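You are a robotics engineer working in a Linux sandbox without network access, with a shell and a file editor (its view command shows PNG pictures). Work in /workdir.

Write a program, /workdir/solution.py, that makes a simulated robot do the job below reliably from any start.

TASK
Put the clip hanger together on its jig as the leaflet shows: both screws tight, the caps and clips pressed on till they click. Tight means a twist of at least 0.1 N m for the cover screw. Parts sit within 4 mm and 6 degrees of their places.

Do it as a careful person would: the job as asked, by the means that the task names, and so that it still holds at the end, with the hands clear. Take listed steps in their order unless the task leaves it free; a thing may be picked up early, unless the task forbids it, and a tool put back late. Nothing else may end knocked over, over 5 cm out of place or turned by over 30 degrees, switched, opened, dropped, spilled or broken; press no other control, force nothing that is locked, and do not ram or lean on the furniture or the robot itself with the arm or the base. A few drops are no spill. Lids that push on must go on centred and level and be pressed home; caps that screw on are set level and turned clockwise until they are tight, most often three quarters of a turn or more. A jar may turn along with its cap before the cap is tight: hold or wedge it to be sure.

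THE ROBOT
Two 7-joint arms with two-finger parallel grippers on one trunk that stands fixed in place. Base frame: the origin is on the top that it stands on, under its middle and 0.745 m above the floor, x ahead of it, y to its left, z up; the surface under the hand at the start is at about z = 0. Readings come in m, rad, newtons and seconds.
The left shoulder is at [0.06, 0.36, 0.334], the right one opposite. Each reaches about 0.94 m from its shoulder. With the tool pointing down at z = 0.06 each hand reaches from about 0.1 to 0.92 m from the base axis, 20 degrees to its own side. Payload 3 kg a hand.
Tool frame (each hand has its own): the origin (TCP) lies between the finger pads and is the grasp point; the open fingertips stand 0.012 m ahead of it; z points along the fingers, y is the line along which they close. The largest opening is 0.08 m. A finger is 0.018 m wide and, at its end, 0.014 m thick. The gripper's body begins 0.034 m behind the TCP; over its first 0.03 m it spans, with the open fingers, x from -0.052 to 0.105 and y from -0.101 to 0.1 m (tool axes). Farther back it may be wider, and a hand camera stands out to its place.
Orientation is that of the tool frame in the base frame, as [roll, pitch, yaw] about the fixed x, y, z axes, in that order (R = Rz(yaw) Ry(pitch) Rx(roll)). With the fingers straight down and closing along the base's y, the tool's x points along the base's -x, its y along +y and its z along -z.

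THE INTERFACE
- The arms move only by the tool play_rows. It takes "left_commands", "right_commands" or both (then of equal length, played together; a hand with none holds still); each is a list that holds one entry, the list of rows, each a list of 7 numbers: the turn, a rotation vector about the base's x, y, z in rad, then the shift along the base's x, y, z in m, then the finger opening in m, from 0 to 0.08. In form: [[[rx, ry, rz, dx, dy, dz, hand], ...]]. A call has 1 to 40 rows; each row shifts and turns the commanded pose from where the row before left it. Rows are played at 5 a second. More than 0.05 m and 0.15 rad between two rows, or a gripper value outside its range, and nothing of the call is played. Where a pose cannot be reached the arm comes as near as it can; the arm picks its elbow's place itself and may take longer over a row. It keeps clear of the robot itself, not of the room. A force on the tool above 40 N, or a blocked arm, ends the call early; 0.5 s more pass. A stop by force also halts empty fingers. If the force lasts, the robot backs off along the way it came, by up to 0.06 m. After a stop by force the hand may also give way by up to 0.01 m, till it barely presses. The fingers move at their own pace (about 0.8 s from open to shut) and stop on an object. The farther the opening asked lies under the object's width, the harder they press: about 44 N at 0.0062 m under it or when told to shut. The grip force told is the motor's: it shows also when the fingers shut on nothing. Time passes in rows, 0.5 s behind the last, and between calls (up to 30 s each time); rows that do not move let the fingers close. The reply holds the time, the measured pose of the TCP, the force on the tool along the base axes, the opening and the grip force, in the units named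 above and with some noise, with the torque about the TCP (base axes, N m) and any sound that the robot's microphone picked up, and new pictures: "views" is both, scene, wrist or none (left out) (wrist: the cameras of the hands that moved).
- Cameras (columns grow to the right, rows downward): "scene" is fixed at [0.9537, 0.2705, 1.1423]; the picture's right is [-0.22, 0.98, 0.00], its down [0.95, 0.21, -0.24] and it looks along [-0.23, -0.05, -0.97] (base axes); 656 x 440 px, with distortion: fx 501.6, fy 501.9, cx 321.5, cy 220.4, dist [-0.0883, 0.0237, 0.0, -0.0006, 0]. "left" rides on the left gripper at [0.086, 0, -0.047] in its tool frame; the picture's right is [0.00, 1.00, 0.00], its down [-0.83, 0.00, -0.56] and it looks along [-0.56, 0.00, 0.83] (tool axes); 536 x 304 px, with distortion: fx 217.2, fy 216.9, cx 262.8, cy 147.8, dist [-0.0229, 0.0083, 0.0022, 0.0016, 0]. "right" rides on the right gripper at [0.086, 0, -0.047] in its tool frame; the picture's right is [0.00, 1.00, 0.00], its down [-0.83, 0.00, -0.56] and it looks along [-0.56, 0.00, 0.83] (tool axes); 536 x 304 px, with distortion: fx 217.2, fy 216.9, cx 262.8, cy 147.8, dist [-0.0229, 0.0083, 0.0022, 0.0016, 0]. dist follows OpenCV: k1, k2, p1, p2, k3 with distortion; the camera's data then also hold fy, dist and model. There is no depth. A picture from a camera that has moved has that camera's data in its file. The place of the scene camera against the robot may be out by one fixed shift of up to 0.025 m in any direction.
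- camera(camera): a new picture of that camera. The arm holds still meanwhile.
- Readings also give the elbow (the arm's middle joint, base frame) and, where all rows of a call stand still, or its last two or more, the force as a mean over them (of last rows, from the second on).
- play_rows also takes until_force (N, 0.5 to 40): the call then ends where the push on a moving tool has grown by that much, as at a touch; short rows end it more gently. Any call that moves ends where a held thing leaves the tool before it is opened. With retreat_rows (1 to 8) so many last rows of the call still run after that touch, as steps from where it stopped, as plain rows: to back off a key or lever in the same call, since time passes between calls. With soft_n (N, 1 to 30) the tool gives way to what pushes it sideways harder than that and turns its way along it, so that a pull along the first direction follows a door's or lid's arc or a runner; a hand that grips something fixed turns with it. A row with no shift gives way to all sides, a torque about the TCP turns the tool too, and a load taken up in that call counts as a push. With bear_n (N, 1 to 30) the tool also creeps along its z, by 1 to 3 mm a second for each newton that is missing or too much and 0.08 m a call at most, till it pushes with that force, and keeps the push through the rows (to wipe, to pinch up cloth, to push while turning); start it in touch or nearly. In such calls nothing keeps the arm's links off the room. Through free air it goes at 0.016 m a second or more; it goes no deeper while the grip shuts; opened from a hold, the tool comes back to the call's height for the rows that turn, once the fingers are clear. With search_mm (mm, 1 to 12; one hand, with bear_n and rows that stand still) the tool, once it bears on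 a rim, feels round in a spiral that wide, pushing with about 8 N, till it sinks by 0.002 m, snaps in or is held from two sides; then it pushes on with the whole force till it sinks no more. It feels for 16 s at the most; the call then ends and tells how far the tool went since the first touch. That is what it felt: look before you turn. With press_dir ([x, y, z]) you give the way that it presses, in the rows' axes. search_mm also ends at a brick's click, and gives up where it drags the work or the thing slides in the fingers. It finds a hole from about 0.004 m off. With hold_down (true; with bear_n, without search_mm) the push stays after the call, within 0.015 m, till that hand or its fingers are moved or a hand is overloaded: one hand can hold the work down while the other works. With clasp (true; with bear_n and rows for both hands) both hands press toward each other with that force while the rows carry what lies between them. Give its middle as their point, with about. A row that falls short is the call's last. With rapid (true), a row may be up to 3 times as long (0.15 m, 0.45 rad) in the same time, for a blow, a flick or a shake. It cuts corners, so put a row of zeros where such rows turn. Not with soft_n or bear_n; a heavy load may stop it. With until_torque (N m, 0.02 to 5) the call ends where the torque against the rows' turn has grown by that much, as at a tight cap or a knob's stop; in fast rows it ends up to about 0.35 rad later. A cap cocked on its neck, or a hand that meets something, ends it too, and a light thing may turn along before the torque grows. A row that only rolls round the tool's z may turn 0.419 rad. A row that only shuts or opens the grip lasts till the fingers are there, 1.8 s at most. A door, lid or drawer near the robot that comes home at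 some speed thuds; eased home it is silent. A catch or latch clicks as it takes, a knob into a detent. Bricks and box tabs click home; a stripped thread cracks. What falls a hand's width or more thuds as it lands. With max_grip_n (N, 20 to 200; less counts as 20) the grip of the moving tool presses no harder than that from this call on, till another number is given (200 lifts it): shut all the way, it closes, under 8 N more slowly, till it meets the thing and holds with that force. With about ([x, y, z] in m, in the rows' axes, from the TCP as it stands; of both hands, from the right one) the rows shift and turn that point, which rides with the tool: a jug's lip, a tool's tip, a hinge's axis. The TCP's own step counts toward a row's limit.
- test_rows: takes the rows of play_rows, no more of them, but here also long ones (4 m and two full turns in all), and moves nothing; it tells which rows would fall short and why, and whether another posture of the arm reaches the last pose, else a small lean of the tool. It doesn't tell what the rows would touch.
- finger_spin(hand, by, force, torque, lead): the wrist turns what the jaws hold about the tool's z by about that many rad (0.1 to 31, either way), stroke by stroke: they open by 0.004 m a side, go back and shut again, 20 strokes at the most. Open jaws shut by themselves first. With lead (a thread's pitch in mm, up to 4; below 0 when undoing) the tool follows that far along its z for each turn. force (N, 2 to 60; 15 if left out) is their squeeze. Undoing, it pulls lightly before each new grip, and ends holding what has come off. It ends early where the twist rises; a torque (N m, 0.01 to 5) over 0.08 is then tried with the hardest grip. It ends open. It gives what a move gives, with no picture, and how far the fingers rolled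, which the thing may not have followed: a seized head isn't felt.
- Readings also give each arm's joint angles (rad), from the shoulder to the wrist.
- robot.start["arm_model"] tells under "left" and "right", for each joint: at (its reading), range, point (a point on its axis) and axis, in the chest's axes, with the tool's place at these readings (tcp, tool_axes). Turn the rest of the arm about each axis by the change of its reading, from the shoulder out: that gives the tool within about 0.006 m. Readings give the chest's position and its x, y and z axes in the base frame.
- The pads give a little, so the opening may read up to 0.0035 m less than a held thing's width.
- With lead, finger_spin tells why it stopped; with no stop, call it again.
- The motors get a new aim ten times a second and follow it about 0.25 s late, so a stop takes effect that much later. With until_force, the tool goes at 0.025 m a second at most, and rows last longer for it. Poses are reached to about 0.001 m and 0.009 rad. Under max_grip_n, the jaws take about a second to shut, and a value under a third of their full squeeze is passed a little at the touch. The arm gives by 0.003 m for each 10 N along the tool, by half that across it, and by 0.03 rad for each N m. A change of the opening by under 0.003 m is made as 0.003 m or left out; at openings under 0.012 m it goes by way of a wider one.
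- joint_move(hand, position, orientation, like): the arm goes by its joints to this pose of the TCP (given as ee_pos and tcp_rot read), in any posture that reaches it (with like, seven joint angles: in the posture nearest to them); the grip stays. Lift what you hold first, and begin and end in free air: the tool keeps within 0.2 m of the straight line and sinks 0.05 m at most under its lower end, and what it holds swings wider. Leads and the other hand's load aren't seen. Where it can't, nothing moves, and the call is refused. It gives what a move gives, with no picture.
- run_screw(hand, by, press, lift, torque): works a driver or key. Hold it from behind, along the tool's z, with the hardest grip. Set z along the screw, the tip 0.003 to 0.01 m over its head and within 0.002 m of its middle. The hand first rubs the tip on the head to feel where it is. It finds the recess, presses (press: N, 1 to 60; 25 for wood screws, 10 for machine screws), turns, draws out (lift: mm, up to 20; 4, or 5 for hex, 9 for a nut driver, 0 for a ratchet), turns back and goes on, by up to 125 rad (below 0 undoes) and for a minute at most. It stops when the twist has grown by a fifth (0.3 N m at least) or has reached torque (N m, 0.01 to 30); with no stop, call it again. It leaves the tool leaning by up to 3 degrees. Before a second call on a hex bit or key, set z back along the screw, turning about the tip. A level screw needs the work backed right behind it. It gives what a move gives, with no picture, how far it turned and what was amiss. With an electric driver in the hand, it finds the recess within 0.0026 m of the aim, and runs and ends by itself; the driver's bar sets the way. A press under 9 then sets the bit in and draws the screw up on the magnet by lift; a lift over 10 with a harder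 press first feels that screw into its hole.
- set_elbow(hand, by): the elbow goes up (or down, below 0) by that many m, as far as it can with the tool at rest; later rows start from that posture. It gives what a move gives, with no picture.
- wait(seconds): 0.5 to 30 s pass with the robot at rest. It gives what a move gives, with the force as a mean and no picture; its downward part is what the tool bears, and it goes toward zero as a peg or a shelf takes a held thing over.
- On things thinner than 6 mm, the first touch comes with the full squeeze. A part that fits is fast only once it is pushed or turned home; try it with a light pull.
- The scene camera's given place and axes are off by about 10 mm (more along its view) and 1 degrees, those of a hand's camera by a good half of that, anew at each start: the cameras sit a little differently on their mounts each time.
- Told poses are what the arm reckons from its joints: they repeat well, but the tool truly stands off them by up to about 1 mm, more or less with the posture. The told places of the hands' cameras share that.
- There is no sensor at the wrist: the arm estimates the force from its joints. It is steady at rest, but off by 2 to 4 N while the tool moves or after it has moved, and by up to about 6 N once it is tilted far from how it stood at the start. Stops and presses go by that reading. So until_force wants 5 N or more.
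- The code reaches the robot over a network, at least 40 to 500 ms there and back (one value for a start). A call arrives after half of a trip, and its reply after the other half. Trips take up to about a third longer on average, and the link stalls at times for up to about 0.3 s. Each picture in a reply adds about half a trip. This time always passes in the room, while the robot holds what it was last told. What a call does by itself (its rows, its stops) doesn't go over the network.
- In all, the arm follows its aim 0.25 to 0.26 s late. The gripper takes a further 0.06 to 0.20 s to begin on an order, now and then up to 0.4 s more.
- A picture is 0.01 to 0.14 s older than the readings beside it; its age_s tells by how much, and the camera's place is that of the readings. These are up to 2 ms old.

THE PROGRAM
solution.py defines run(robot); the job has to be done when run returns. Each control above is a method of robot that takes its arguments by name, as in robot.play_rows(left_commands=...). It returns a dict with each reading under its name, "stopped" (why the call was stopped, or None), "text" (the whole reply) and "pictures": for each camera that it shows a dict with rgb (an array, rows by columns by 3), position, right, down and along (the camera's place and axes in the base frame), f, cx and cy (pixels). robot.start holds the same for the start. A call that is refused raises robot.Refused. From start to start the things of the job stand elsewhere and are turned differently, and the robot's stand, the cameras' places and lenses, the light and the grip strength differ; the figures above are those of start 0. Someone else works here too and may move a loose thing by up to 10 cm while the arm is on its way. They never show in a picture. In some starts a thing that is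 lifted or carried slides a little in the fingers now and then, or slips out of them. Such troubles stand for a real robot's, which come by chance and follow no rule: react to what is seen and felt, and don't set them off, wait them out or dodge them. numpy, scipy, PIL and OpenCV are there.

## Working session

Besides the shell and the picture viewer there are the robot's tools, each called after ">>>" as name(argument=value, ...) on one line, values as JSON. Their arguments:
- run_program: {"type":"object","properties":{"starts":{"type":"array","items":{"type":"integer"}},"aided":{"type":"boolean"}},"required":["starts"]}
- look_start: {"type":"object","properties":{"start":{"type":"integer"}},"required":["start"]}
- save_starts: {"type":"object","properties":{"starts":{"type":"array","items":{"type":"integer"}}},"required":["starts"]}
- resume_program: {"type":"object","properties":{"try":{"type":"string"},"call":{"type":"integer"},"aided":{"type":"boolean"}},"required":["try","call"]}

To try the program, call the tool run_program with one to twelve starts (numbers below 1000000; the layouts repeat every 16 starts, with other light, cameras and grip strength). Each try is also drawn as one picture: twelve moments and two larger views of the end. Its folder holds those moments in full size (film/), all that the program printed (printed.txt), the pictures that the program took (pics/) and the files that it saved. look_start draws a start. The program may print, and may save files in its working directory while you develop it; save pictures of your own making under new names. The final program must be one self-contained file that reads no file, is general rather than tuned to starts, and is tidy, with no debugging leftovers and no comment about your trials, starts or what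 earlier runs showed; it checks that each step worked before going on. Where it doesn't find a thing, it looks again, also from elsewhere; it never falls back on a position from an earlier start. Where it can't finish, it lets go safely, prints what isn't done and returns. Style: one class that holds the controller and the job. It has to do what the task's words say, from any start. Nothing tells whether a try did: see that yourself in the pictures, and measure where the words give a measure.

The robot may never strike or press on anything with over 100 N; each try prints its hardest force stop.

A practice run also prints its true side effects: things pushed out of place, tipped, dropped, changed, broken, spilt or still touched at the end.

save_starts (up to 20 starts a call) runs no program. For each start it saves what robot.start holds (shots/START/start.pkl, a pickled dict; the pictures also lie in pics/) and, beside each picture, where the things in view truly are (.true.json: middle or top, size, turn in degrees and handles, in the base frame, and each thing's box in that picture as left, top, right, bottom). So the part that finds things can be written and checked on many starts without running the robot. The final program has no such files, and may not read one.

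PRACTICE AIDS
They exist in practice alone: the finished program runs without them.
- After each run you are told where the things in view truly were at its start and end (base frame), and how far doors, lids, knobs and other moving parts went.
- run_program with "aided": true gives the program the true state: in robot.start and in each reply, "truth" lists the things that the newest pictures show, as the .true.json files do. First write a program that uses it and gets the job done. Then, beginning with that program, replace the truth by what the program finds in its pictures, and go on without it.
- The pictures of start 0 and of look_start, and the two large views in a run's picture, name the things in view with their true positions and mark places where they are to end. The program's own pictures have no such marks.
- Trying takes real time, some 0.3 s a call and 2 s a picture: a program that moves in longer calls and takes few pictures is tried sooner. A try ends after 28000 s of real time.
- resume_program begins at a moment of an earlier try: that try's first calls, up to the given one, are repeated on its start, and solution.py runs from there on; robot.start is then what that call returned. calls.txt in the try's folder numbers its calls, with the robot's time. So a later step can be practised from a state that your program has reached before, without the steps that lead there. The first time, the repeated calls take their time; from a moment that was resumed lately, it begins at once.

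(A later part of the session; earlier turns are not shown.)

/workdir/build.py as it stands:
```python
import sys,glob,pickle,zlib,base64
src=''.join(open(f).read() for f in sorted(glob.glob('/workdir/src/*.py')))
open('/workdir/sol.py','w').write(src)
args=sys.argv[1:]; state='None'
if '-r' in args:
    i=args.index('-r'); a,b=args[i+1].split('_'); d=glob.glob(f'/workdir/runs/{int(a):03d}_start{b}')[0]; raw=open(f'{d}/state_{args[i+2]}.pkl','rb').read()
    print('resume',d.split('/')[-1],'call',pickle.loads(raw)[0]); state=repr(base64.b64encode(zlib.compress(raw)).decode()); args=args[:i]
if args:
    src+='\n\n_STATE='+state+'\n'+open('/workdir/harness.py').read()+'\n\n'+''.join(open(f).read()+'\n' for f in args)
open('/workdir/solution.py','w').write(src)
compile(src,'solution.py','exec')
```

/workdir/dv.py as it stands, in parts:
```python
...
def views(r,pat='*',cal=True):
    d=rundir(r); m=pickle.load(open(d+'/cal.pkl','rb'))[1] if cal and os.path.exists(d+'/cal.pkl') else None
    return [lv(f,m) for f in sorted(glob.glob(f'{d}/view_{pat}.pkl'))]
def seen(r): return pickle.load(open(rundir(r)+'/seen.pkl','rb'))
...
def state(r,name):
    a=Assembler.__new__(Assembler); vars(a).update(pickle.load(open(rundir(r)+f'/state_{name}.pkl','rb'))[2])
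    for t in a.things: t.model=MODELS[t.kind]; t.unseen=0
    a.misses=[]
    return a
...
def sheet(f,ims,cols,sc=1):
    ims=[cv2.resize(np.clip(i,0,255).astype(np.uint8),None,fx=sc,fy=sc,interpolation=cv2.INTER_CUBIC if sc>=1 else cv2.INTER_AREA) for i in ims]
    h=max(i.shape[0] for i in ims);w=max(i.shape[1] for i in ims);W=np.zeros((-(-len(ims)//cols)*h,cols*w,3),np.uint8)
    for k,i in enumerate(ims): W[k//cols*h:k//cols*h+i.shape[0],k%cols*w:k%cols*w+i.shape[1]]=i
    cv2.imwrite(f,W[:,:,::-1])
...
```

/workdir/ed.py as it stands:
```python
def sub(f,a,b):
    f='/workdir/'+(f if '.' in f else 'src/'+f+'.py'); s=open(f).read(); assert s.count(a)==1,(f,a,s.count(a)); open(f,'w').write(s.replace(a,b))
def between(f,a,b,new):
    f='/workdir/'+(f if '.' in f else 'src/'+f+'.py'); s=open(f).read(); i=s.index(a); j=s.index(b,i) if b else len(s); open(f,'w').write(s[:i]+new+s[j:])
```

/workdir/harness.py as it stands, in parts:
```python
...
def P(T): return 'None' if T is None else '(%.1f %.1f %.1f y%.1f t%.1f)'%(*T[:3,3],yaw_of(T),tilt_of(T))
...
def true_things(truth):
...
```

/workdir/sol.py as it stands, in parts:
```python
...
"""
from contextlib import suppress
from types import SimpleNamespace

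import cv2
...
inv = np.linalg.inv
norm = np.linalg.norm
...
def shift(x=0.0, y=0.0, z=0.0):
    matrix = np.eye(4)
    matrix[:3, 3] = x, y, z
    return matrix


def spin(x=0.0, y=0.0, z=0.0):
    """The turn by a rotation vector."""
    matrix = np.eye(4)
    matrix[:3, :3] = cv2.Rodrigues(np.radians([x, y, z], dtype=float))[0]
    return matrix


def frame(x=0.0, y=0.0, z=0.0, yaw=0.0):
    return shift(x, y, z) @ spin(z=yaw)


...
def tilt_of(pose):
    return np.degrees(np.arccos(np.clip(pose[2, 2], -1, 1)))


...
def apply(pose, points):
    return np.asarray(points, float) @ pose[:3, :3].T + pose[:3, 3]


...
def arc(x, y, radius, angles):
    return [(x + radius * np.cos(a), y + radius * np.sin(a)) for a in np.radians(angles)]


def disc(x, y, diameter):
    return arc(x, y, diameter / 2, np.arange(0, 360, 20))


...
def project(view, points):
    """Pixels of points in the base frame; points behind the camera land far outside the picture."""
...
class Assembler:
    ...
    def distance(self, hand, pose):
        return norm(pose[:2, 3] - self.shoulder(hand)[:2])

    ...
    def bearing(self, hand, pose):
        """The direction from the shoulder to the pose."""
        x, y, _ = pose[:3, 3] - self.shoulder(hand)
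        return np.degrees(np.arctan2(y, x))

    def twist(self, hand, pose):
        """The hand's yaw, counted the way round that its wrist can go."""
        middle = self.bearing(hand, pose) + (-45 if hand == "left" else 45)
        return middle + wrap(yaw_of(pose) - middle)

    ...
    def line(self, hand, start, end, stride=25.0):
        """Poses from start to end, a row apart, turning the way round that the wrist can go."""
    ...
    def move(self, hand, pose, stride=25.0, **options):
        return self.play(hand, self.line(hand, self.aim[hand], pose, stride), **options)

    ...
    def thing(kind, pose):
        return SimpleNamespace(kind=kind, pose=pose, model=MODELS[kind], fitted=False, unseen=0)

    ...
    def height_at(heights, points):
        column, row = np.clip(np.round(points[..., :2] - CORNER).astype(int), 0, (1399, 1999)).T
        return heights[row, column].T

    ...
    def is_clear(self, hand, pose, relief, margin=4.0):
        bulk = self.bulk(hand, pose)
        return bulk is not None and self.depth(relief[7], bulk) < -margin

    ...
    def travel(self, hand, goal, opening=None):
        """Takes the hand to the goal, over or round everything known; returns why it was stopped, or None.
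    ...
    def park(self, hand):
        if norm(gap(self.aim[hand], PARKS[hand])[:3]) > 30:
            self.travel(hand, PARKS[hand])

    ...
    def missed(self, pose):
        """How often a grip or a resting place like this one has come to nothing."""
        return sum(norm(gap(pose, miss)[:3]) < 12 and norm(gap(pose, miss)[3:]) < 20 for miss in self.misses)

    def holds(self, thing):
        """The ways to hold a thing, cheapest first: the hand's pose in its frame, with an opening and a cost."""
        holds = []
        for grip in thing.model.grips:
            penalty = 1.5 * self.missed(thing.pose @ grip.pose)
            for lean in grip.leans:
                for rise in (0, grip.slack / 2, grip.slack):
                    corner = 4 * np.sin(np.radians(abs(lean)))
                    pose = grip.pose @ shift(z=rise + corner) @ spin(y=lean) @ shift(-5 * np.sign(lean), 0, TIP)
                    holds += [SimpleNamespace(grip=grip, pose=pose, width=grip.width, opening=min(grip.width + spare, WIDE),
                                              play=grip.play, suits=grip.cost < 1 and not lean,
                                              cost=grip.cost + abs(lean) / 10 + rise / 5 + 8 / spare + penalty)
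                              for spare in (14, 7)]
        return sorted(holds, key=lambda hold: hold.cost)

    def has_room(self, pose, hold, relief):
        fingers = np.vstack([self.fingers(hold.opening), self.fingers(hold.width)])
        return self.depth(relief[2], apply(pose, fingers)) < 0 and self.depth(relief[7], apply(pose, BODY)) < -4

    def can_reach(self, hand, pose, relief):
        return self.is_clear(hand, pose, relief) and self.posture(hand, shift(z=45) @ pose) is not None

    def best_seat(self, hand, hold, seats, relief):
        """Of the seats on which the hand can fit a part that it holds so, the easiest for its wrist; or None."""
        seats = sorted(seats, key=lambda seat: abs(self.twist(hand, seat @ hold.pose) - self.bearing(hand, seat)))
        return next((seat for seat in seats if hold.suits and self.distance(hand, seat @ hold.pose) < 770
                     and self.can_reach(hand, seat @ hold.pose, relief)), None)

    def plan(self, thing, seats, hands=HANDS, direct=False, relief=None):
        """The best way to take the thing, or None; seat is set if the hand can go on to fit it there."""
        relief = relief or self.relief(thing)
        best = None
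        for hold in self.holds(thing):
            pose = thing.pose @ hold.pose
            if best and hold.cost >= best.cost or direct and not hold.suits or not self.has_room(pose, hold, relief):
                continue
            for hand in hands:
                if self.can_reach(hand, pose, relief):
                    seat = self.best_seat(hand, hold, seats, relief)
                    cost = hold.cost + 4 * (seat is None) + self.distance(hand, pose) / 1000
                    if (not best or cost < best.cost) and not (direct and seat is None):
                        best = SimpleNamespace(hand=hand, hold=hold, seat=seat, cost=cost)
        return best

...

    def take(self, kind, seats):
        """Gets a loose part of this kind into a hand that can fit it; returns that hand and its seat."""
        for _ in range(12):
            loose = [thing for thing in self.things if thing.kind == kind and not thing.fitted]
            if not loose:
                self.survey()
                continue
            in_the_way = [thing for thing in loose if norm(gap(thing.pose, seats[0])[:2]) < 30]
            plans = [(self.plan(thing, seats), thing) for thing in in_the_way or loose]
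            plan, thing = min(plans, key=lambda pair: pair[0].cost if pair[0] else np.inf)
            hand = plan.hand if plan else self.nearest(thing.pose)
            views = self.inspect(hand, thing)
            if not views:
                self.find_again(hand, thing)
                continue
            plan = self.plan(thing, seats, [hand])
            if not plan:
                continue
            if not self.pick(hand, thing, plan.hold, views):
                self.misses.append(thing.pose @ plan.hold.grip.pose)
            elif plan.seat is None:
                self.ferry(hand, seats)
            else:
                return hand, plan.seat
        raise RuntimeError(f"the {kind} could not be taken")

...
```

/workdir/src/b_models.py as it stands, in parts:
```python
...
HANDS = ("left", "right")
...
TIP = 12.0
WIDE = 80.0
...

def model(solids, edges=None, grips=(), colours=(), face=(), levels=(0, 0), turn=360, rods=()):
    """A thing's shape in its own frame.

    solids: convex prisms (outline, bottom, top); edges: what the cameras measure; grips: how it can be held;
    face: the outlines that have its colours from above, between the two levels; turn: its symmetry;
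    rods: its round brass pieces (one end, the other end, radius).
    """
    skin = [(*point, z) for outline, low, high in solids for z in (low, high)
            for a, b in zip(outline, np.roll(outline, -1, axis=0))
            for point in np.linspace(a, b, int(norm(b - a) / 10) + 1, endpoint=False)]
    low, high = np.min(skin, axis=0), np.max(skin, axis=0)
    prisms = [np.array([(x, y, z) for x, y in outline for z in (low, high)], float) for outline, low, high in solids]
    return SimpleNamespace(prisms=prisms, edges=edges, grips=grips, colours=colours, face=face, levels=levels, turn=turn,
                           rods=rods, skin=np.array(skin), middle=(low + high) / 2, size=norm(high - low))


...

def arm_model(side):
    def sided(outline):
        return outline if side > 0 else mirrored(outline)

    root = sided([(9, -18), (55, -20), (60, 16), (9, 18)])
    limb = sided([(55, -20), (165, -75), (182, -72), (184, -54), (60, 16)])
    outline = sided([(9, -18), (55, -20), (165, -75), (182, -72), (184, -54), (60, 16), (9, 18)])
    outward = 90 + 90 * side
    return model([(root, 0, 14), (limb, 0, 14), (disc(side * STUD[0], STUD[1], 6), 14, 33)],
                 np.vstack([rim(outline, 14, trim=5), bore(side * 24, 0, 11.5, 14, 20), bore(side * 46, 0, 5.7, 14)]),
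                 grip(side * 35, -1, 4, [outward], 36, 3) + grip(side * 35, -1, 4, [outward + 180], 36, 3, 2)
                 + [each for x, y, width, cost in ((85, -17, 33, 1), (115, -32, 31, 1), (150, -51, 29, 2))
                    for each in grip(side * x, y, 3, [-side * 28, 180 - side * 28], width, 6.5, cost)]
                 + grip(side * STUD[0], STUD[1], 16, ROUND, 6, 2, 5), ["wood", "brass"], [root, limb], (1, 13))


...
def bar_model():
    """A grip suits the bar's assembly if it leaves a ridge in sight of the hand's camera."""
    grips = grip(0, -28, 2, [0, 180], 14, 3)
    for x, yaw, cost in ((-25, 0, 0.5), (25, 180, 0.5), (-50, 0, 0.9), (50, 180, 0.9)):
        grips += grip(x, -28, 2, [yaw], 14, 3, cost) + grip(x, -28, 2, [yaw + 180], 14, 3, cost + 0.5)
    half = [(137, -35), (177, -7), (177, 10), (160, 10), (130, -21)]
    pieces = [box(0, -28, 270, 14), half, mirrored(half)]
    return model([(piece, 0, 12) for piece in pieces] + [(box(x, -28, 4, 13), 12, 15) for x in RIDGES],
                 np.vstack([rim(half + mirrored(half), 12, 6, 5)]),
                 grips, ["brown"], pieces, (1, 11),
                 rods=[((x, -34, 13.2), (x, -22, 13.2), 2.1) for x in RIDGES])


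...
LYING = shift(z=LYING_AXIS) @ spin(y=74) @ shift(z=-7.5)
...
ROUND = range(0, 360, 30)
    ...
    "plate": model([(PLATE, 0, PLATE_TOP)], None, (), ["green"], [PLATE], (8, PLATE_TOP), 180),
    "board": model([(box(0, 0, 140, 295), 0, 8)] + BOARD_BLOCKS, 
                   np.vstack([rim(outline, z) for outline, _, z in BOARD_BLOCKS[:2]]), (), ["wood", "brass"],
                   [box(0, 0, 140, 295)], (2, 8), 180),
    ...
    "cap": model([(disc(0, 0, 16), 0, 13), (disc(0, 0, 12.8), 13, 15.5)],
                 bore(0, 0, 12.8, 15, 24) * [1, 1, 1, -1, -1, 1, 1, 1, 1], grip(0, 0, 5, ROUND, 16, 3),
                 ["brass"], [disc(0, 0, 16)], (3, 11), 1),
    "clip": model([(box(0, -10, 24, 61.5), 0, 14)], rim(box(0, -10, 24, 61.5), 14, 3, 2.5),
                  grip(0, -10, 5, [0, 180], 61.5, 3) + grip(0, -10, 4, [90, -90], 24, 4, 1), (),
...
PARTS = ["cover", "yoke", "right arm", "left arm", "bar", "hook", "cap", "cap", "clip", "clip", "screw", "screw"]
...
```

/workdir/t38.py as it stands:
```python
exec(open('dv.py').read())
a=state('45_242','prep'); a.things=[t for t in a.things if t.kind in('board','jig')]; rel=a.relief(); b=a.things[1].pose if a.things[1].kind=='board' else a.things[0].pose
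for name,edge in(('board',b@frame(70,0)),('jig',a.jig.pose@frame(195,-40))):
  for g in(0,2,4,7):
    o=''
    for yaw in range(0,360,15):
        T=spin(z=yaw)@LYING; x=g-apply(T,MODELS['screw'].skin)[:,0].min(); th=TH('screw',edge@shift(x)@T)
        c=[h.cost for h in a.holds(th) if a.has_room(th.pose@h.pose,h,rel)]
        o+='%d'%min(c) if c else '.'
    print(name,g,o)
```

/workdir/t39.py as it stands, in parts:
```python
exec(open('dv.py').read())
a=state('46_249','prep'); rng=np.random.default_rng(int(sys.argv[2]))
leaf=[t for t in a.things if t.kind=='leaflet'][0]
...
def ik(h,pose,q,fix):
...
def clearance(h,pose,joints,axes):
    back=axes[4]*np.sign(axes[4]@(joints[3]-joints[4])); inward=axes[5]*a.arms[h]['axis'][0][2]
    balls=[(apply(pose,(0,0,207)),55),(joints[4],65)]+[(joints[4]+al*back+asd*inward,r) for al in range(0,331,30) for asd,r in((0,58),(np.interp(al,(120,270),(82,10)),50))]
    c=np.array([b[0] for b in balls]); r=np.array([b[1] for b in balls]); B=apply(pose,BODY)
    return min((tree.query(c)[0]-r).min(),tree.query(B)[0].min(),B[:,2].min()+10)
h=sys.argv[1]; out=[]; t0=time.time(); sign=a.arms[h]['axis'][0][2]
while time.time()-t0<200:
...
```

```bash
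cd /workdir && cat > e1.py <<'E'
from ed import *
sub('a_geometry','from contextlib import suppress\n','from contextlib import suppress\nfrom itertools import product\n')
between('b_models','def model(solids','def arm_model','''def model(solids, edges=None, holds=(), colours=(), face=(), levels=(0, 0), turn=360, rods=()):
    """A thing's shape in its own frame.

    solids: convex prisms (outline, bottom, top); edges: what the cameras measure; holds: how it can be held;
    face: the outlines that have its colours from above, between the two levels; turn: its symmetry;
    rods: its round brass pieces (one end, the other end, radius).
    """
    skin = [(*point, z) for outline, low, high in solids for z in (low, high)
            for a, b in zip(outline, np.roll(outline, -1, axis=0))
            for point in np.linspace(a, b, int(norm(b - a) / 10) + 1, endpoint=False)]
    low, high = np.min(skin, axis=0), np.max(skin, axis=0)
    prisms = [np.array([(x, y, z) for x, y in outline for z in (low, high)], float) for outline, low, high in solids]
    return SimpleNamespace(prisms=prisms, edges=edges, holds=sorted(holds, key=lambda hold: hold.cost), colours=colours,
                           face=face, levels=levels, turn=turn, rods=rods, skin=np.array(skin),
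                           middle=(low + high) / 2, size=norm(high - low))


def grip(x, y, z, yaws, width, slack, cost=0.0, leans=(0, -10, 10, -20, 20, -30, 30), asides=(0,), play=2, base=np.eye(4)):
    """The holds at one place of the frame base, with the fingertips down at z or up to slack higher.

    A hold has the hand's pose in the thing's frame, the width that it finds, give or take play, and the opening
    that it comes with; upright ones at a cost under 1 suit assembly.
    """
    return [SimpleNamespace(spot=base @ frame(x, y, z, yaw), width=width, opening=min(width + spare, WIDE), play=play,
                            pose=base @ frame(x, y, z + rise + 4 * np.sin(np.radians(abs(lean))), yaw) @ spin(y=lean)
                            @ shift(aside - 5 * np.sign(lean), 0, TIP),
                            suits=cost < 1 and not lean, cost=cost + abs(lean) / 10 + rise / 5 + 8 / spare)
            for yaw, lean, aside, rise, spare in product(yaws, leans, asides, {0, slack / 2, slack}, (14, 7))]


def screw_model():
    """A lying screw is moved in any grip; to stand it up, the leaning fingers take its head by their tips."""
    holds = grip(-2.3, 0, -0.9, [0], 11, 0, leans=(0,), base=shift(z=13) @ spin(y=-29))
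    for x, yaws, width, cost in ((3, [0, 180], 11, 1), (1, [30, -30, 150, -150], 14, 2), (0, [90, -90], 17, 2),
                                 (0, [60, -60, 120, -120], 17, 2.5)):
        holds += grip(x, 0, 0.5, yaws, width, 2, cost, play=8, base=inv(LYING))
    holds += grip(1.5, 0, 0.5, range(0, 360, 10), 15, 0, 6, (0,), (-7, 7), 8, inv(LYING))
    return model([(disc(0, 0, 4.4), 0, 2), (disc(0, 0, 5.6), 2, 11), (disc(0, 0, 11), 11, 15)], None, holds, turn=1)


''')
s=open('/workdir/src/b_models.py').read().replace('grips = grip(0, -28','holds = grip(0, -28').replace('grips += grip(x, -28','holds += grip(x, -28').replace('grips, ["brown"]','holds, ["brown"]'); open('/workdir/src/b_models.py','w').write(s)
sub('b_models',''' * [1, 1, 1, -1, -1, 1, 1, 1, 1], grip(0, 0, 5, ROUND, 16, 3),
''',''' * [1, 1, 1, -1, -1, 1, 1, 1, 1],
                 grip(0, 0, 5, ROUND, 16, 3) + grip(0, 0, 5, range(0, 360, 10), 16, 0, 5, (0,), (-6, 6)),
''')
sub('b_models','BOARD_BLOCKS, \n','BOARD_BLOCKS,\n')
between('h_pick','    def holds(self','    def has_room','')
sub('h_pick','''        for hold in self.holds(thing):
            pose = thing.pose @ hold.pose
            if best and hold.cost >= best.cost or direct and not hold.suits or not self.has_room(pose, hold, relief):
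                continue
            for hand in hands:
                if self.can_reach(hand, pose, relief):
                    seat = self.best_seat(hand, hold, seats, relief)
                    cost = hold.cost + 4 * (seat is None) + self.distance(hand, pose) / 1000
''','''        for hold in thing.model.holds:
            if best and hold.cost >= best.cost or direct and not hold.suits:
                continue
            pose = thing.pose @ hold.pose
            for hand in hands if self.has_room(pose, hold.opening, hold.width, relief) else ():
                if self.can_reach(hand, pose, relief):
                    seat = self.best_seat(hand, hold, seats, relief)
                    cost = (hold.cost + 4 * (seat is None) + 1.5 * self.missed(thing.pose @ hold.spot)
                            + self.distance(hand, pose) / 1000)
''')
sub('h_pick','''    def has_room(self, pose, hold, relief):
        fingers = np.vstack([self.fingers(hold.opening), self.fingers(hold.width)])
''','''    def has_room(self, pose, opening, width, relief):
        fingers = np.vstack([self.fingers(opening), self.fingers(width)])
''')
sub('h_pick','plan.hold.grip.pose','plan.hold.spot')
sub('h_pick','''            if not plan:
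                continue
            if not self.pick''','''            if not plan:
                if not self.plan(thing, seats):
                    self.draw_out(thing)
            elif not self.pick''')
sub('h_pick','''    def take(self''','''    def ways_out(self, thing, relief):
        """The level shifts, shortest first, by which the thing would slide freely to where it can be taken."""
        skin = apply(thing.pose, thing.model.skin)
        for length in range(40, 161, 30):
            for x, y in arc(0, 0, length, ROUND):
                swept = skin + np.linspace(0.2, 1.3, 15)[:, None, None] * (x, y, 0)
                if (self.height_at(relief[2], swept).max() < skin[:, 2].min() + 2.5
                        and all(self.plan(self.thing(thing.kind, shift(share * x, share * y) @ thing.pose), [], relief=relief)
                                for share in (0.8, 1.2))):
                    yield np.array([x, y, 0])

    def presses(self, thing, relief):
        """The hands and poses, the steepest first, that put one of the open fingers on the thing's top."""
        heights = self.heights([thing])
        spots = apply(thing.pose @ thing.model.holds[0].spot, arc(0, 0, 0, [0]) + arc(0, 0, 20, range(0, 360, 45)) @ np.eye(2, 3))
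        for lean, (x, y, _), yaw, side in product((0, 25, 45, 52), spots, range(0, 360, 10), (-1, 1)):
            pose = frame(x, y, self.height_at(heights, np.array([x, y])), yaw) @ spin(y=lean) @ shift(-9, side * 47, TIP)
            if self.has_room(pose, WIDE, WIDE, relief):
                yield from ((hand, pose) for hand in HANDS if self.is_clear(hand, pose, relief))

    def draw_out(self, thing):
        """Slides a part that no hand can take into the open, with a fingertip on its top."""
        relief = self.relief(thing)
        for step, (hand, pose) in product(self.ways_out(thing, relief), self.presses(thing, relief)):
            track = self.line(hand, pose, shift(*step) @ pose, 15)
            if all(self.has_room(each, WIDE, WIDE, relief) and self.is_clear(hand, each, relief) for each in track):
                self.park(HANDS[1 - HANDS.index(hand)])
                self.travel(hand, shift(z=10) @ track[-1], WIDE)
                self.move(hand, shift(z=10) @ pose, 10)
                self.move(hand, shift(z=-6) @ pose, 1.2, until_force=8)
                self.move(hand, shift(*step) @ self.aim[hand], 5)
                self.move(hand, shift(z=15) @ self.aim[hand], 8)
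                thing.pose = shift(*step) @ thing.pose
                return

    def take(self''')
sub('h_pick','''apply(thing.pose @ thing.model.holds[0].spot, arc(0, 0, 0, [0]) + arc(0, 0, 20, range(0, 360, 45)) @ np.eye(2, 3))
        for lean, (x, y, _), yaw, side in product((0, 25, 45, 52), spots, range(0, 360, 10), (-1, 1)):
            pose = frame(x, y, self.height_at(heights, np.array([x, y])), yaw) @ spin(y=lean) @ shift(-9, side * 47, TIP)
''','''apply(thing.pose @ thing.model.holds[0].spot, [(0, 0, 0), (0, 20, 0), (0, -20, 0), (12, 0, 0), (-12, 0, 0)])
        spots[:, 2] = self.height_at(heights, spots)
        for lean, spot, yaw, side in product((0, 25, 45, 52), spots[spots[:, 2] > 0], range(0, 360, 10), (-1, 1)):
            pose = frame(*spot, yaw) @ spin(y=lean) @ shift(-9, side * 47, TIP)
''')
E
python3 e1.py; python3 build.py; cat > t41.py <<'E'
exec(open('dv.py').read())
a=state('46_249','prep')
for k in('hook','clip'):
    th=[t for t in a.things if t.kind==k][-1]
    if k=='clip': a.things=[t for t in a.things if t.kind not in PARTS or t is th]
    rel=a.relief(th); t0=time.time(); print(k,a.plan(th,[]),time.time()-t0)
    w=list(a.ways_out(th,rel)); print([x[:2].round().tolist() for x in w],time.time()-t0)
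    p=list(a.presses(th,rel)); print(len(p),[(h,P(x)) for h,x in p[:6]],time.time()-t0)
E
python3 t41.py; sed -i 's/a.holds(th) if a.has_room(th.pose@h.pose,h,rel)/th.model.holds if a.has_room(th.pose@h.pose,h.opening,h.width,rel)/' t38.py; python3 t38.py
```

```text
hook None 0.9076263904571533
[[35.0, -61.0], [-0.0, -100.0], [50.0, -87.0], [-0.0, -130.0], [65.0, -113.0], [-80.0, -139.0], [-0.0, -160.0], [80.0, -139.0]] 18.545855045318604
259 [('right', '(273.9 -521.1 36.7 y0.0 t25.0)'), ('right', '(282.1 -521.0 36.7 y10.0 t25.0)'), ('right', '(290.1 -519.3 36.7 y20.0 t25.0)'), ('right', '(297.8 -516.4 36.7 y30.0 t25.0)'), ('right', '(304.8 -512.1 36.7 y40.0 t25.0)'), ('right', '(311.0 -506.7 36.7 y50.0 t25.0)')] 21.691445350646973
clip None 0.030684232711791992
[[61.0, 35.0], [87.0, 50.0], [113.0, 65.0], [65.0, 113.0], [139.0, 80.0]] 3.253507375717163
4 [('right', '(154.6 270.2 28.8 y0.0 t45.0)'), ('right', '(156.4 270.2 28.5 y0.0 t52.0)'), ('right', '(195.2 203.0 28.5 y60.0 t52.0)'), ('right', '(170.8 264.5 28.5 y10.0 t52.0)')] 3.478867530822754
board 0 00366.6746366636476.6630
board 2 003647364636263646374630
board 4 001646363426262536364620
board 7 000336233323132333263300
jig 0 06366.6.463666364.6.6636
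jig 2 01364.3646362636463.4631
jig 4 002646363626262636364620
jig 7 001336243323132334263310
```

```bash
cd /workdir && cat > t42.py <<'E'
exec(open('t39.py').read().split('h=sys.argv[1]')[0].replace('int(sys.argv[2])','1'))
th=[t for t in a.things if t.kind=='hook'][0]; rel=a.relief(th); seen=set()
print([(P(T),t['tilt']) for v in views('46_249','*survey') for k,T,p,t in true_things(v.truth) if k=='hook'][:1])
for hd in th.model.holds:
    pose=th.pose@hd.pose; key=(P(hd.spot),round(tilt_of(hd.pose)),round(hd.pose[0,2],1),round(hd.pose[1,2],1))
    if key in seen or not a.has_room(pose,hd.opening,hd.width,rel): continue
    seen.add(key); b=a.bearing('right',pose); sign=a.arms['right']['axis'][0][2]
    r=ik('right',pose,np.array([np.radians(sign*b),.7,0,1.8,0,.8,np.radians(sign*(b-a.twist('right',pose)))]),[2])
    if r: print(P(hd.spot),P(pose),'%.1f'%hd.cost,r[0].round(2),round(clearance('right',pose,*r[1:])))
vs=views('46_249','*survey'); v=min(vs,key=lambda v:norm(project(v,np.array([[300,-460,7.]]))[0]-(268,130)))
sheet('v/a.png',[v.raw],1,1.5)
E
python3 t42.py
```

```text
[('(269.0 -487.6 3.0 y-35.0 t0.0)', 3)]
(0.0 16.0 3.0 y-90.0 t0.0) (278.6 -471.8 24.4 y-125.1 t10.0) 1.6 [-0.26  0.22  0.    2.89  1.76  0.17  0.17] 63
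(0.0 16.0 3.0 y-90.0 t0.0) (277.3 -473.6 25.4 y-125.1 t20.0) 2.6 [-0.43  0.18  0.    2.92  1.64  0.34  0.12] 57
(0.0 5.0 3.0 y-90.0 t0.0) (272.3 -480.8 24.4 y-125.1 t10.0) 2.6 [-0.3   0.22  0.    2.9   1.73  0.17  0.15] 63
(0.0 5.0 3.0 y90.0 t0.0) (272.3 -480.8 24.4 y54.9 t10.0) 2.6 [-0.31  0.22  0.    2.9   1.73  0.17 -2.99] 63
(0.0 5.0 3.0 y90.0 t0.0) (269.0 -485.5 24.4 y54.9 t10.0) 2.6 [-0.75  0.21  0.    2.91 -1.61  0.17 -0.1 ] 43
(0.0 16.0 3.0 y-90.0 t0.0) (276.0 -475.5 25.9 y-125.1 t30.0) 3.6 [-0.6   0.19  0.    2.92  1.51  0.52  0.08] 46
(0.0 5.0 3.0 y-90.0 t0.0) (271.0 -482.6 25.4 y-125.1 t20.0) 3.6 [-0.47  0.18  0.    2.92  1.6   0.35  0.11] 57
(0.0 5.0 3.0 y90.0 t0.0) (271.0 -482.6 25.4 y54.9 t20.0) 3.6 [-0.47  0.18  0.    2.92  1.6   0.35 -3.03] 44
(0.0 5.0 3.0 y90.0 t0.0) (270.3 -483.6 25.4 y54.9 t20.0) 3.6 [-0.58  0.18  0.    2.93 -1.44  0.35 -0.11] 39
(0.0 5.0 3.0 y-90.0 t0.0) (269.7 -484.5 25.9 y-125.1 t30.0) 4.6 [-0.65  0.19  0.    2.92  1.47  0.53  0.08] 46
(0.0 5.0 3.0 y90.0 t0.0) (269.7 -484.5 25.9 y54.9 t30.0) 4.6 [-0.65  0.19  0.    2.92  1.47  0.53 -3.06] 23
(0.0 5.0 3.0 y90.0 t0.0) (271.6 -481.8 25.9 y54.9 t30.0) 4.6 [-0.41  0.19  0.    2.91 -1.29  0.53 -0.09] 46
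(0.0 32.0 2.0 y-90.0 t0.0) (287.8 -458.7 23.4 y-125.1 t10.0) 5.6 [-0.2   0.23  0.    2.88  1.8   0.16  0.19] 62
(0.0 32.0 2.0 y90.0 t0.0) (287.8 -458.7 23.4 y54.9 t10.0) 5.6 [-0.2   0.23  0.    2.88  1.8   0.16 -2.95] 62
(0.0 32.0 2.0 y90.0 t0.0) (284.5 -463.4 23.4 y54.9 t10.0) 5.6 [-0.64  0.22  0.    2.91 -1.52  0.17 -0.08] 43
(0.0 32.0 2.0 y-90.0 t0.0) (286.5 -460.5 24.4 y-125.1 t20.0) 6.6 [-0.36  0.19  0.    2.91  1.7   0.34  0.13] 56
(0.0 32.0 2.0 y90.0 t0.0) (286.5 -460.5 24.4 y54.9 t20.0) 6.6 [-0.36  0.19  0.    2.91  1.7   0.34 -3.02] 43
(0.0 32.0 2.0 y90.0 t0.0) (285.8 -461.5 24.4 y54.9 t20.0) 6.6 [-0.46  0.19  0.    2.92 -1.32  0.36 -0.11] 44
(0.0 32.0 2.0 y-90.0 t0.0) (285.2 -462.4 24.9 y-125.1 t30.0) 7.6 [-0.54  0.19  0.    2.91  1.58  0.52  0.07] 45
(0.0 32.0 2.0 y90.0 t0.0) (285.2 -462.4 24.9 y54.9 t30.0) 7.6 [-0.54  0.19  0.    2.91  1.58  0.52 -3.07] 22
(0.0 32.0 2.0 y90.0 t0.0) (287.1 -459.7 24.9 y54.9 t30.0) 7.6 [-0.3   0.2   0.    2.89 -1.17  0.54 -0.1 ] 45
```

View /workdir/v/a.png

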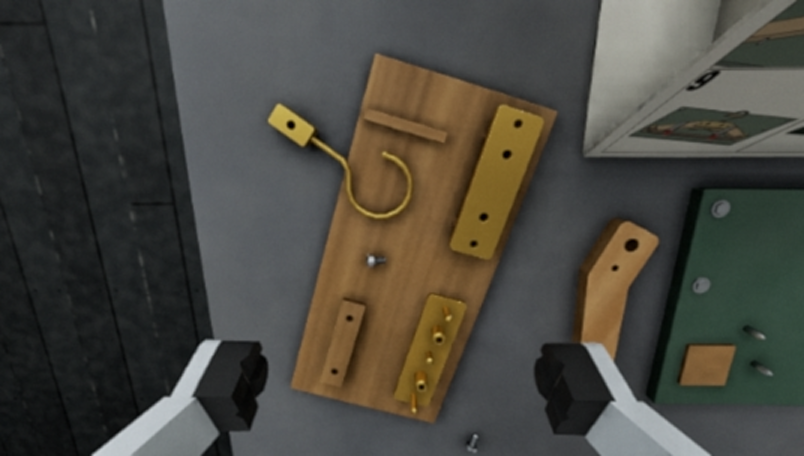

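```bash
cd /workdir && cat src/h_pick.py
```

```text
    # ------------------------------------------------------------ taking and carrying

    def missed(self, pose):
        """How often a grip or a resting place like this one has come to nothing."""
        return sum(norm(gap(pose, miss)[:3]) < 12 and norm(gap(pose, miss)[3:]) < 20 for miss in self.misses)

    def has_room(self, pose, opening, width, relief):
        fingers = np.vstack([self.fingers(opening), self.fingers(width)])
        return self.depth(relief[2], apply(pose, fingers)) < 0 and self.depth(relief[7], apply(pose, BODY)) < -4

    def can_reach(self, hand, pose, relief):
        return self.is_clear(hand, pose, relief) and self.posture(hand, shift(z=45) @ pose) is not None

    def best_seat(self, hand, hold, seats, relief):
        """Of the seats on which the hand can fit a part that it holds so, the easiest for its wrist; or None."""
        seats = sorted(seats, key=lambda seat: abs(self.twist(hand, seat @ hold.pose) - self.bearing(hand, seat)))
        return next((seat for seat in seats if hold.suits and self.distance(hand, seat @ hold.pose) < 770
                     and self.can_reach(hand, seat @ hold.pose, relief)), None)

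    def plan(self, thing, seats, hands=HANDS, direct=False, relief=None):
        """The best way to take the thing, or None; seat is set if the hand can go on to fit it there."""
        relief = relief or self.relief(thing)
        best = None
        for hold in thing.model.holds:
            if best and hold.cost >= best.cost or direct and not hold.suits:
                continue
            pose = thing.pose @ hold.pose
            for hand in hands if self.has_room(pose, hold.opening, hold.width, relief) else ():
                if self.can_reach(hand, pose, relief):
                    seat = self.best_seat(hand, hold, seats, relief)
                    cost = (hold.cost + 4 * (seat is None) + 1.5 * self.missed(thing.pose @ hold.spot)
                            + self.distance(hand, pose) / 1000)
                    if (not best or cost < best.cost) and not (direct and seat is None):
                        best = SimpleNamespace(hand=hand, hold=hold, seat=seat, cost=cost)
        return best

    def measure(self, thing, pose, views):
        """A loose part's exact pose from a rough one, after the share of its edges that agree with it."""
        kind = thing.kind
        views = [self.hide_others(view, kind, thing, False) for view in views]
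        if kind == "screw":
            middle = apply(pose, thing.model.middle)
            return best_of([refine_screw(views, middle, floor, rest) for rest in (LYING, PROPPED)
                            for floor in self.floors(kind, shift(*middle), 9)])
        if kind == "cap":
            pose, share = refine(views, kind, pose, LEVEL)
            return share, shift(*pose[:3, 3])
        pose, share = refine(views, kind, pose, FREE)
        floor = min(self.floors(kind, pose), key=lambda floor: abs(floor - pose[2, 3]))
        if kind != "hook" and tilt_of(pose) < (25 if kind == "bar" else 8) and abs(pose[2, 3] - floor) < 6:
            flat, flat_share = refine(views, kind, frame(*pose[:2, 3], floor, yaw_of(pose)), LEVEL)
            if flat_share > share - 0.1:
                return flat_share, flat
        return share, pose

    def inspect(self, hand, thing):
        """Looks closely at a loose part and notes how it lies; returns the views, none if it isn't there."""
        kind, middle = thing.kind, apply(thing.pose, thing.model.middle)
        yaw, pitch = self.bearing(hand, thing.pose) + 110 * thing.unseen, 20
        if kind in ACROSS:
            yaw, pitch = yaw + wrap(2 * (yaw_of(thing.pose) + ACROSS[kind] - yaw)) / 2, 0 if kind == "clip" else 20
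        views = self.look(hand, middle, NEAR.get(kind, 130), yaw, pitch)
        if kind == "screw" and views:
            views += self.look(hand, middle, 110, yaw_of(views[0].hand) + (-90 if hand == "left" else 90), 5)
        for work in (True, False) if views else ():
            poses = [pose for pose in (self.seek(views, kind, middle, 60, thing, work), thing.pose) if pose is not None]
            share, pose = best_of([self.measure(thing, pose, views) for pose in poses])
            if share > (0.46 if kind == "screw" else 0.55):
                thing.pose = pose @ frame(0, -20, 0, 180) if kind == "clip" and jaw_sign(views[0], pose) < 0 else pose
                return views
        thing.unseen += 1
        return []

    def find_again(self, hand, thing):
        """Seeks a part that is not where it was: first round that place, then on the whole table."""
        middle = apply(thing.pose, thing.model.middle)
        for turn in (0, 70):
            views = self.look(hand, middle, 280, self.bearing(hand, thing.pose) + turn)
            pose = self.seek(views, thing.kind, middle, 200, thing)
            if pose is not None:
                thing.pose = pose
                return
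        self.survey()

    def set_fingers(self, hand, opening):
        self.play(hand, [self.aim[hand]], opening)

    def ease(self, hand):
        """Takes the pressure off after a touch."""
        self.move(hand, shift(z=max(self.force(hand)[2], 0) / STIFFNESS) @ self.aim[hand])

    def is_unmoved(self, thing, view):
        if thing.kind == "screw":
            share, pose = self.measure(thing, thing.pose, [view])
            seen, noted = (project(view, apply(each, thing.model.middle)) for each in (pose, thing.pose))
            return share > 0.3 and norm(seen - noted) < 15
        layers = layers_of(self.hide_others(view, thing.kind, thing, False), thing.kind, thing.pose)
        return fit(layers, thing.pose, (2, 2, 1, 1, 1, 1), (6, 3, 1.5))[1] > 0.5

    def pick(self, hand, thing, hold, views):
        """Grips the thing, if a last look finds it unmoved; returns whether it is in the hand."""
        planned = thing.pose @ hold.pose
        self.travel(hand, shift(z=45) @ planned, hold.opening)
        view = self.snap(hand)
        if not self.is_unmoved(thing, view):
            return False
        _, thing.pose = self.measure(thing, thing.pose, views + [view])
        goal = thing.pose @ hold.pose
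        if norm(gap(planned, goal)[3:]) > 15:
            return False
        self.move(hand, shift(z=30) @ goal)
        if self.move(hand, goal, 4, until_force=8):
            self.ease(hand)
        x, _, z = (inv(goal) @ self.hand(hand))[:3, 3]
        if z < 2.5:
            self.set_fingers(hand, 0)
            if -hold.play - 2 < self.width(hand) - hold.width < hold.play and self.width(hand) > 1.5:
                self.held[hand] = SimpleNamespace(thing=thing, width=self.width(hand),
                                                  pose=shift(-x, 0, -z) @ inv(hold.pose))
                return True
            self.set_fingers(hand, hold.opening)
        self.move(hand, shift(z=30) @ goal)
        return False

    def let_go(self, hand, spare=8.0):
        """Opens the fingers and lifts the hand off."""
        held, self.held[hand] = self.held[hand], None
        held.thing.pose = self.hand(hand) @ held.pose
        self.set_fingers(hand, max(held.width + spare, 14))
        self.move(hand, shift(z=30) @ self.aim[hand], 10)

    def check_hold(self, hand):
        """Breaks off the step if the part has left the hand, and notes it as lying below."""
        held = self.held[hand]
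        if held and abs(self.width(hand) - held.width) > min(2.5, held.width / 2):
            self.let_go(hand)
            floor = self.height_at(self.heights(self.work()), apply(held.thing.pose, held.thing.model.middle))
            held.thing.pose = frame(*held.thing.pose[:2, 3], floor, yaw_of(held.thing.pose))
            raise InterruptedError(f"the {held.thing.kind} slipped out")

    def carry(self, hand, goal):
        """Takes the held part to the hand's goal; returns whether it arrived."""
        return any(not self.travel(hand, goal) for _ in range(3))

    def free_places(self, thing, relief):
        """Poses on and round the jig in which the thing would lie flat and clear, the handiest first."""
        now, rest = thing.pose, LYING if thing.kind == "screw" else shift(*-thing.model.middle[:2])
        spots = np.array([(x, y, 0) for x in range(-400, 401, 20) for y in range(-130, 211, 20)], float)
        places = []
        for yaw in range(0, 360, 30):
            points = spots[:, None] + apply(spin(z=yaw) @ rest, thing.model.skin)
            inside = np.all(np.abs(points[..., :2] - (0, 40)) < (430, 190), axis=(1, 2))
            low = self.height_at(relief[0], apply(self.jig.pose, points)).min(1)
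            high = self.height_at(relief[12], apply(self.jig.pose, points)).max(1)
            for (x, y, _), floor in zip(spots[inside & (low == high)], low[inside & (low == high)]):
                pose = self.jig.pose @ frame(x, y, floor, yaw) @ rest
                if floor in (0, PLATE_TOP):
                    turn = abs(wrap(yaw_of(pose) - yaw_of(now)))
                    places.append((norm(pose[:2, 3] - now[:2, 3]) / 100 + turn / 90 + (floor == 0), pose))
        return [pose for _, pose in sorted(places, key=lambda place: place[0])]

    def put_down(self, hand, pose):
        goal = pose @ inv(self.held[hand].pose)
        if self.carry(hand, shift(z=14) @ goal):
            if self.move(hand, shift(z=-4) @ goal, 2, until_force=6):
                self.ease(hand)
            self.let_go(hand)

    def ferry(self, hand, seats):
        """Lays the held part where a hand that reaches its seat can take it, if possible in a way that suits that seat."""
        held, relief = self.held[hand], self.relief()
        kind, doubt = held.thing.kind, 12 if held.thing.kind == "screw" else 3
        fitters = [other for other in HANDS if self.distance(other, seats[0]) < 760]
        places = self.free_places(held.thing, relief)
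        for direct in (True, False):
            for pose in places:
                near = [other for other in fitters if self.distance(other, pose) < 730]
                if near and not self.missed(pose) and self.can_reach(hand, pose @ inv(held.pose), relief):
                    landings = (self.thing(kind, nudge(pose, (0, 0, 0, 0, 0, turn))) for turn in (0, -doubt, doubt))
                    if all(self.plan(landing, seats, near, direct, relief) for landing in landings):
                        self.misses.append(pose)
                        return self.put_down(hand, pose)
        self.put_down(hand, held.thing.pose)

    def ways_out(self, thing, relief):
        """The level shifts, shortest first, by which the thing would slide freely to where it can be taken."""
        skin = apply(thing.pose, thing.model.skin)
        for length in range(40, 161, 30):
            for x, y in arc(0, 0, length, ROUND):
                swept = skin + np.linspace(0.2, 1.3, 15)[:, None, None] * (x, y, 0)
                if (self.height_at(relief[2], swept).max() < skin[:, 2].min() + 2.5
                        and all(self.plan(self.thing(thing.kind, shift(share * x, share * y) @ thing.pose), [], relief=relief)
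                                for share in (0.8, 1.2))):
                    yield np.array([x, y, 0])

    def presses(self, thing, relief):
        """The hands and poses, the steepest first, that put one of the open fingers on the thing's top."""
        heights = self.heights([thing])
        spots = apply(thing.pose @ thing.model.holds[0].spot, [(0, 0, 0), (0, 20, 0), (0, -20, 0), (12, 0, 0), (-12, 0, 0)])
        spots[:, 2] = self.height_at(heights, spots)
        for lean, spot, yaw, side in product((0, 25, 45, 52), spots[spots[:, 2] > 0], range(0, 360, 10), (-1, 1)):
            pose = frame(*spot, yaw) @ spin(y=lean) @ shift(-9, side * 47, TIP)
            if self.has_room(pose, WIDE, WIDE, relief):
                yield from ((hand, pose) for hand in HANDS if self.is_clear(hand, pose, relief))

    def draw_out(self, thing):
        """Slides a part that no hand can take into the open, with a fingertip on its top."""
        relief = self.relief(thing)
        for step, (hand, pose) in product(self.ways_out(thing, relief), self.presses(thing, relief)):
            track = self.line(hand, pose, shift(*step) @ pose, 15)
            if all(self.has_room(each, WIDE, WIDE, relief) and self.is_clear(hand, each, relief) for each in track):
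                self.park(HANDS[1 - HANDS.index(hand)])
                self.travel(hand, shift(z=10) @ track[-1], WIDE)
                self.move(hand, shift(z=10) @ pose, 10)
                self.move(hand, shift(z=-6) @ pose, 1.2, until_force=8)
                self.move(hand, shift(*step) @ self.aim[hand], 5)
                self.move(hand, shift(z=15) @ self.aim[hand], 8)
                thing.pose = shift(*step) @ thing.pose
                return

    def take(self, kind, seats):
        """Gets a loose part of this kind into a hand that can fit it; returns that hand and its seat."""
        for _ in range(12):
            loose = [thing for thing in self.things if thing.kind == kind and not thing.fitted]
            if not loose:
                self.survey()
                continue
            in_the_way = [thing for thing in loose if norm(gap(thing.pose, seats[0])[:2]) < 30]
            plans = [(self.plan(thing, seats), thing) for thing in in_the_way or loose]
            plan, thing = min(plans, key=lambda pair: pair[0].cost if pair[0] else np.inf)
            hand = plan.hand if plan else self.nearest(thing.pose)
            views = self.inspect(hand, thing)
            if not views:
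                self.find_again(hand, thing)
                continue
            plan = self.plan(thing, seats, [hand])
            if not plan:
                if not self.plan(thing, seats):
                    self.draw_out(thing)
            elif not self.pick(hand, thing, plan.hold, views):
                self.misses.append(thing.pose @ plan.hold.spot)
            elif plan.seat is None:
                self.ferry(hand, seats)
            else:
                return hand, plan.seat
        raise RuntimeError(f"the {kind} could not be taken")
```

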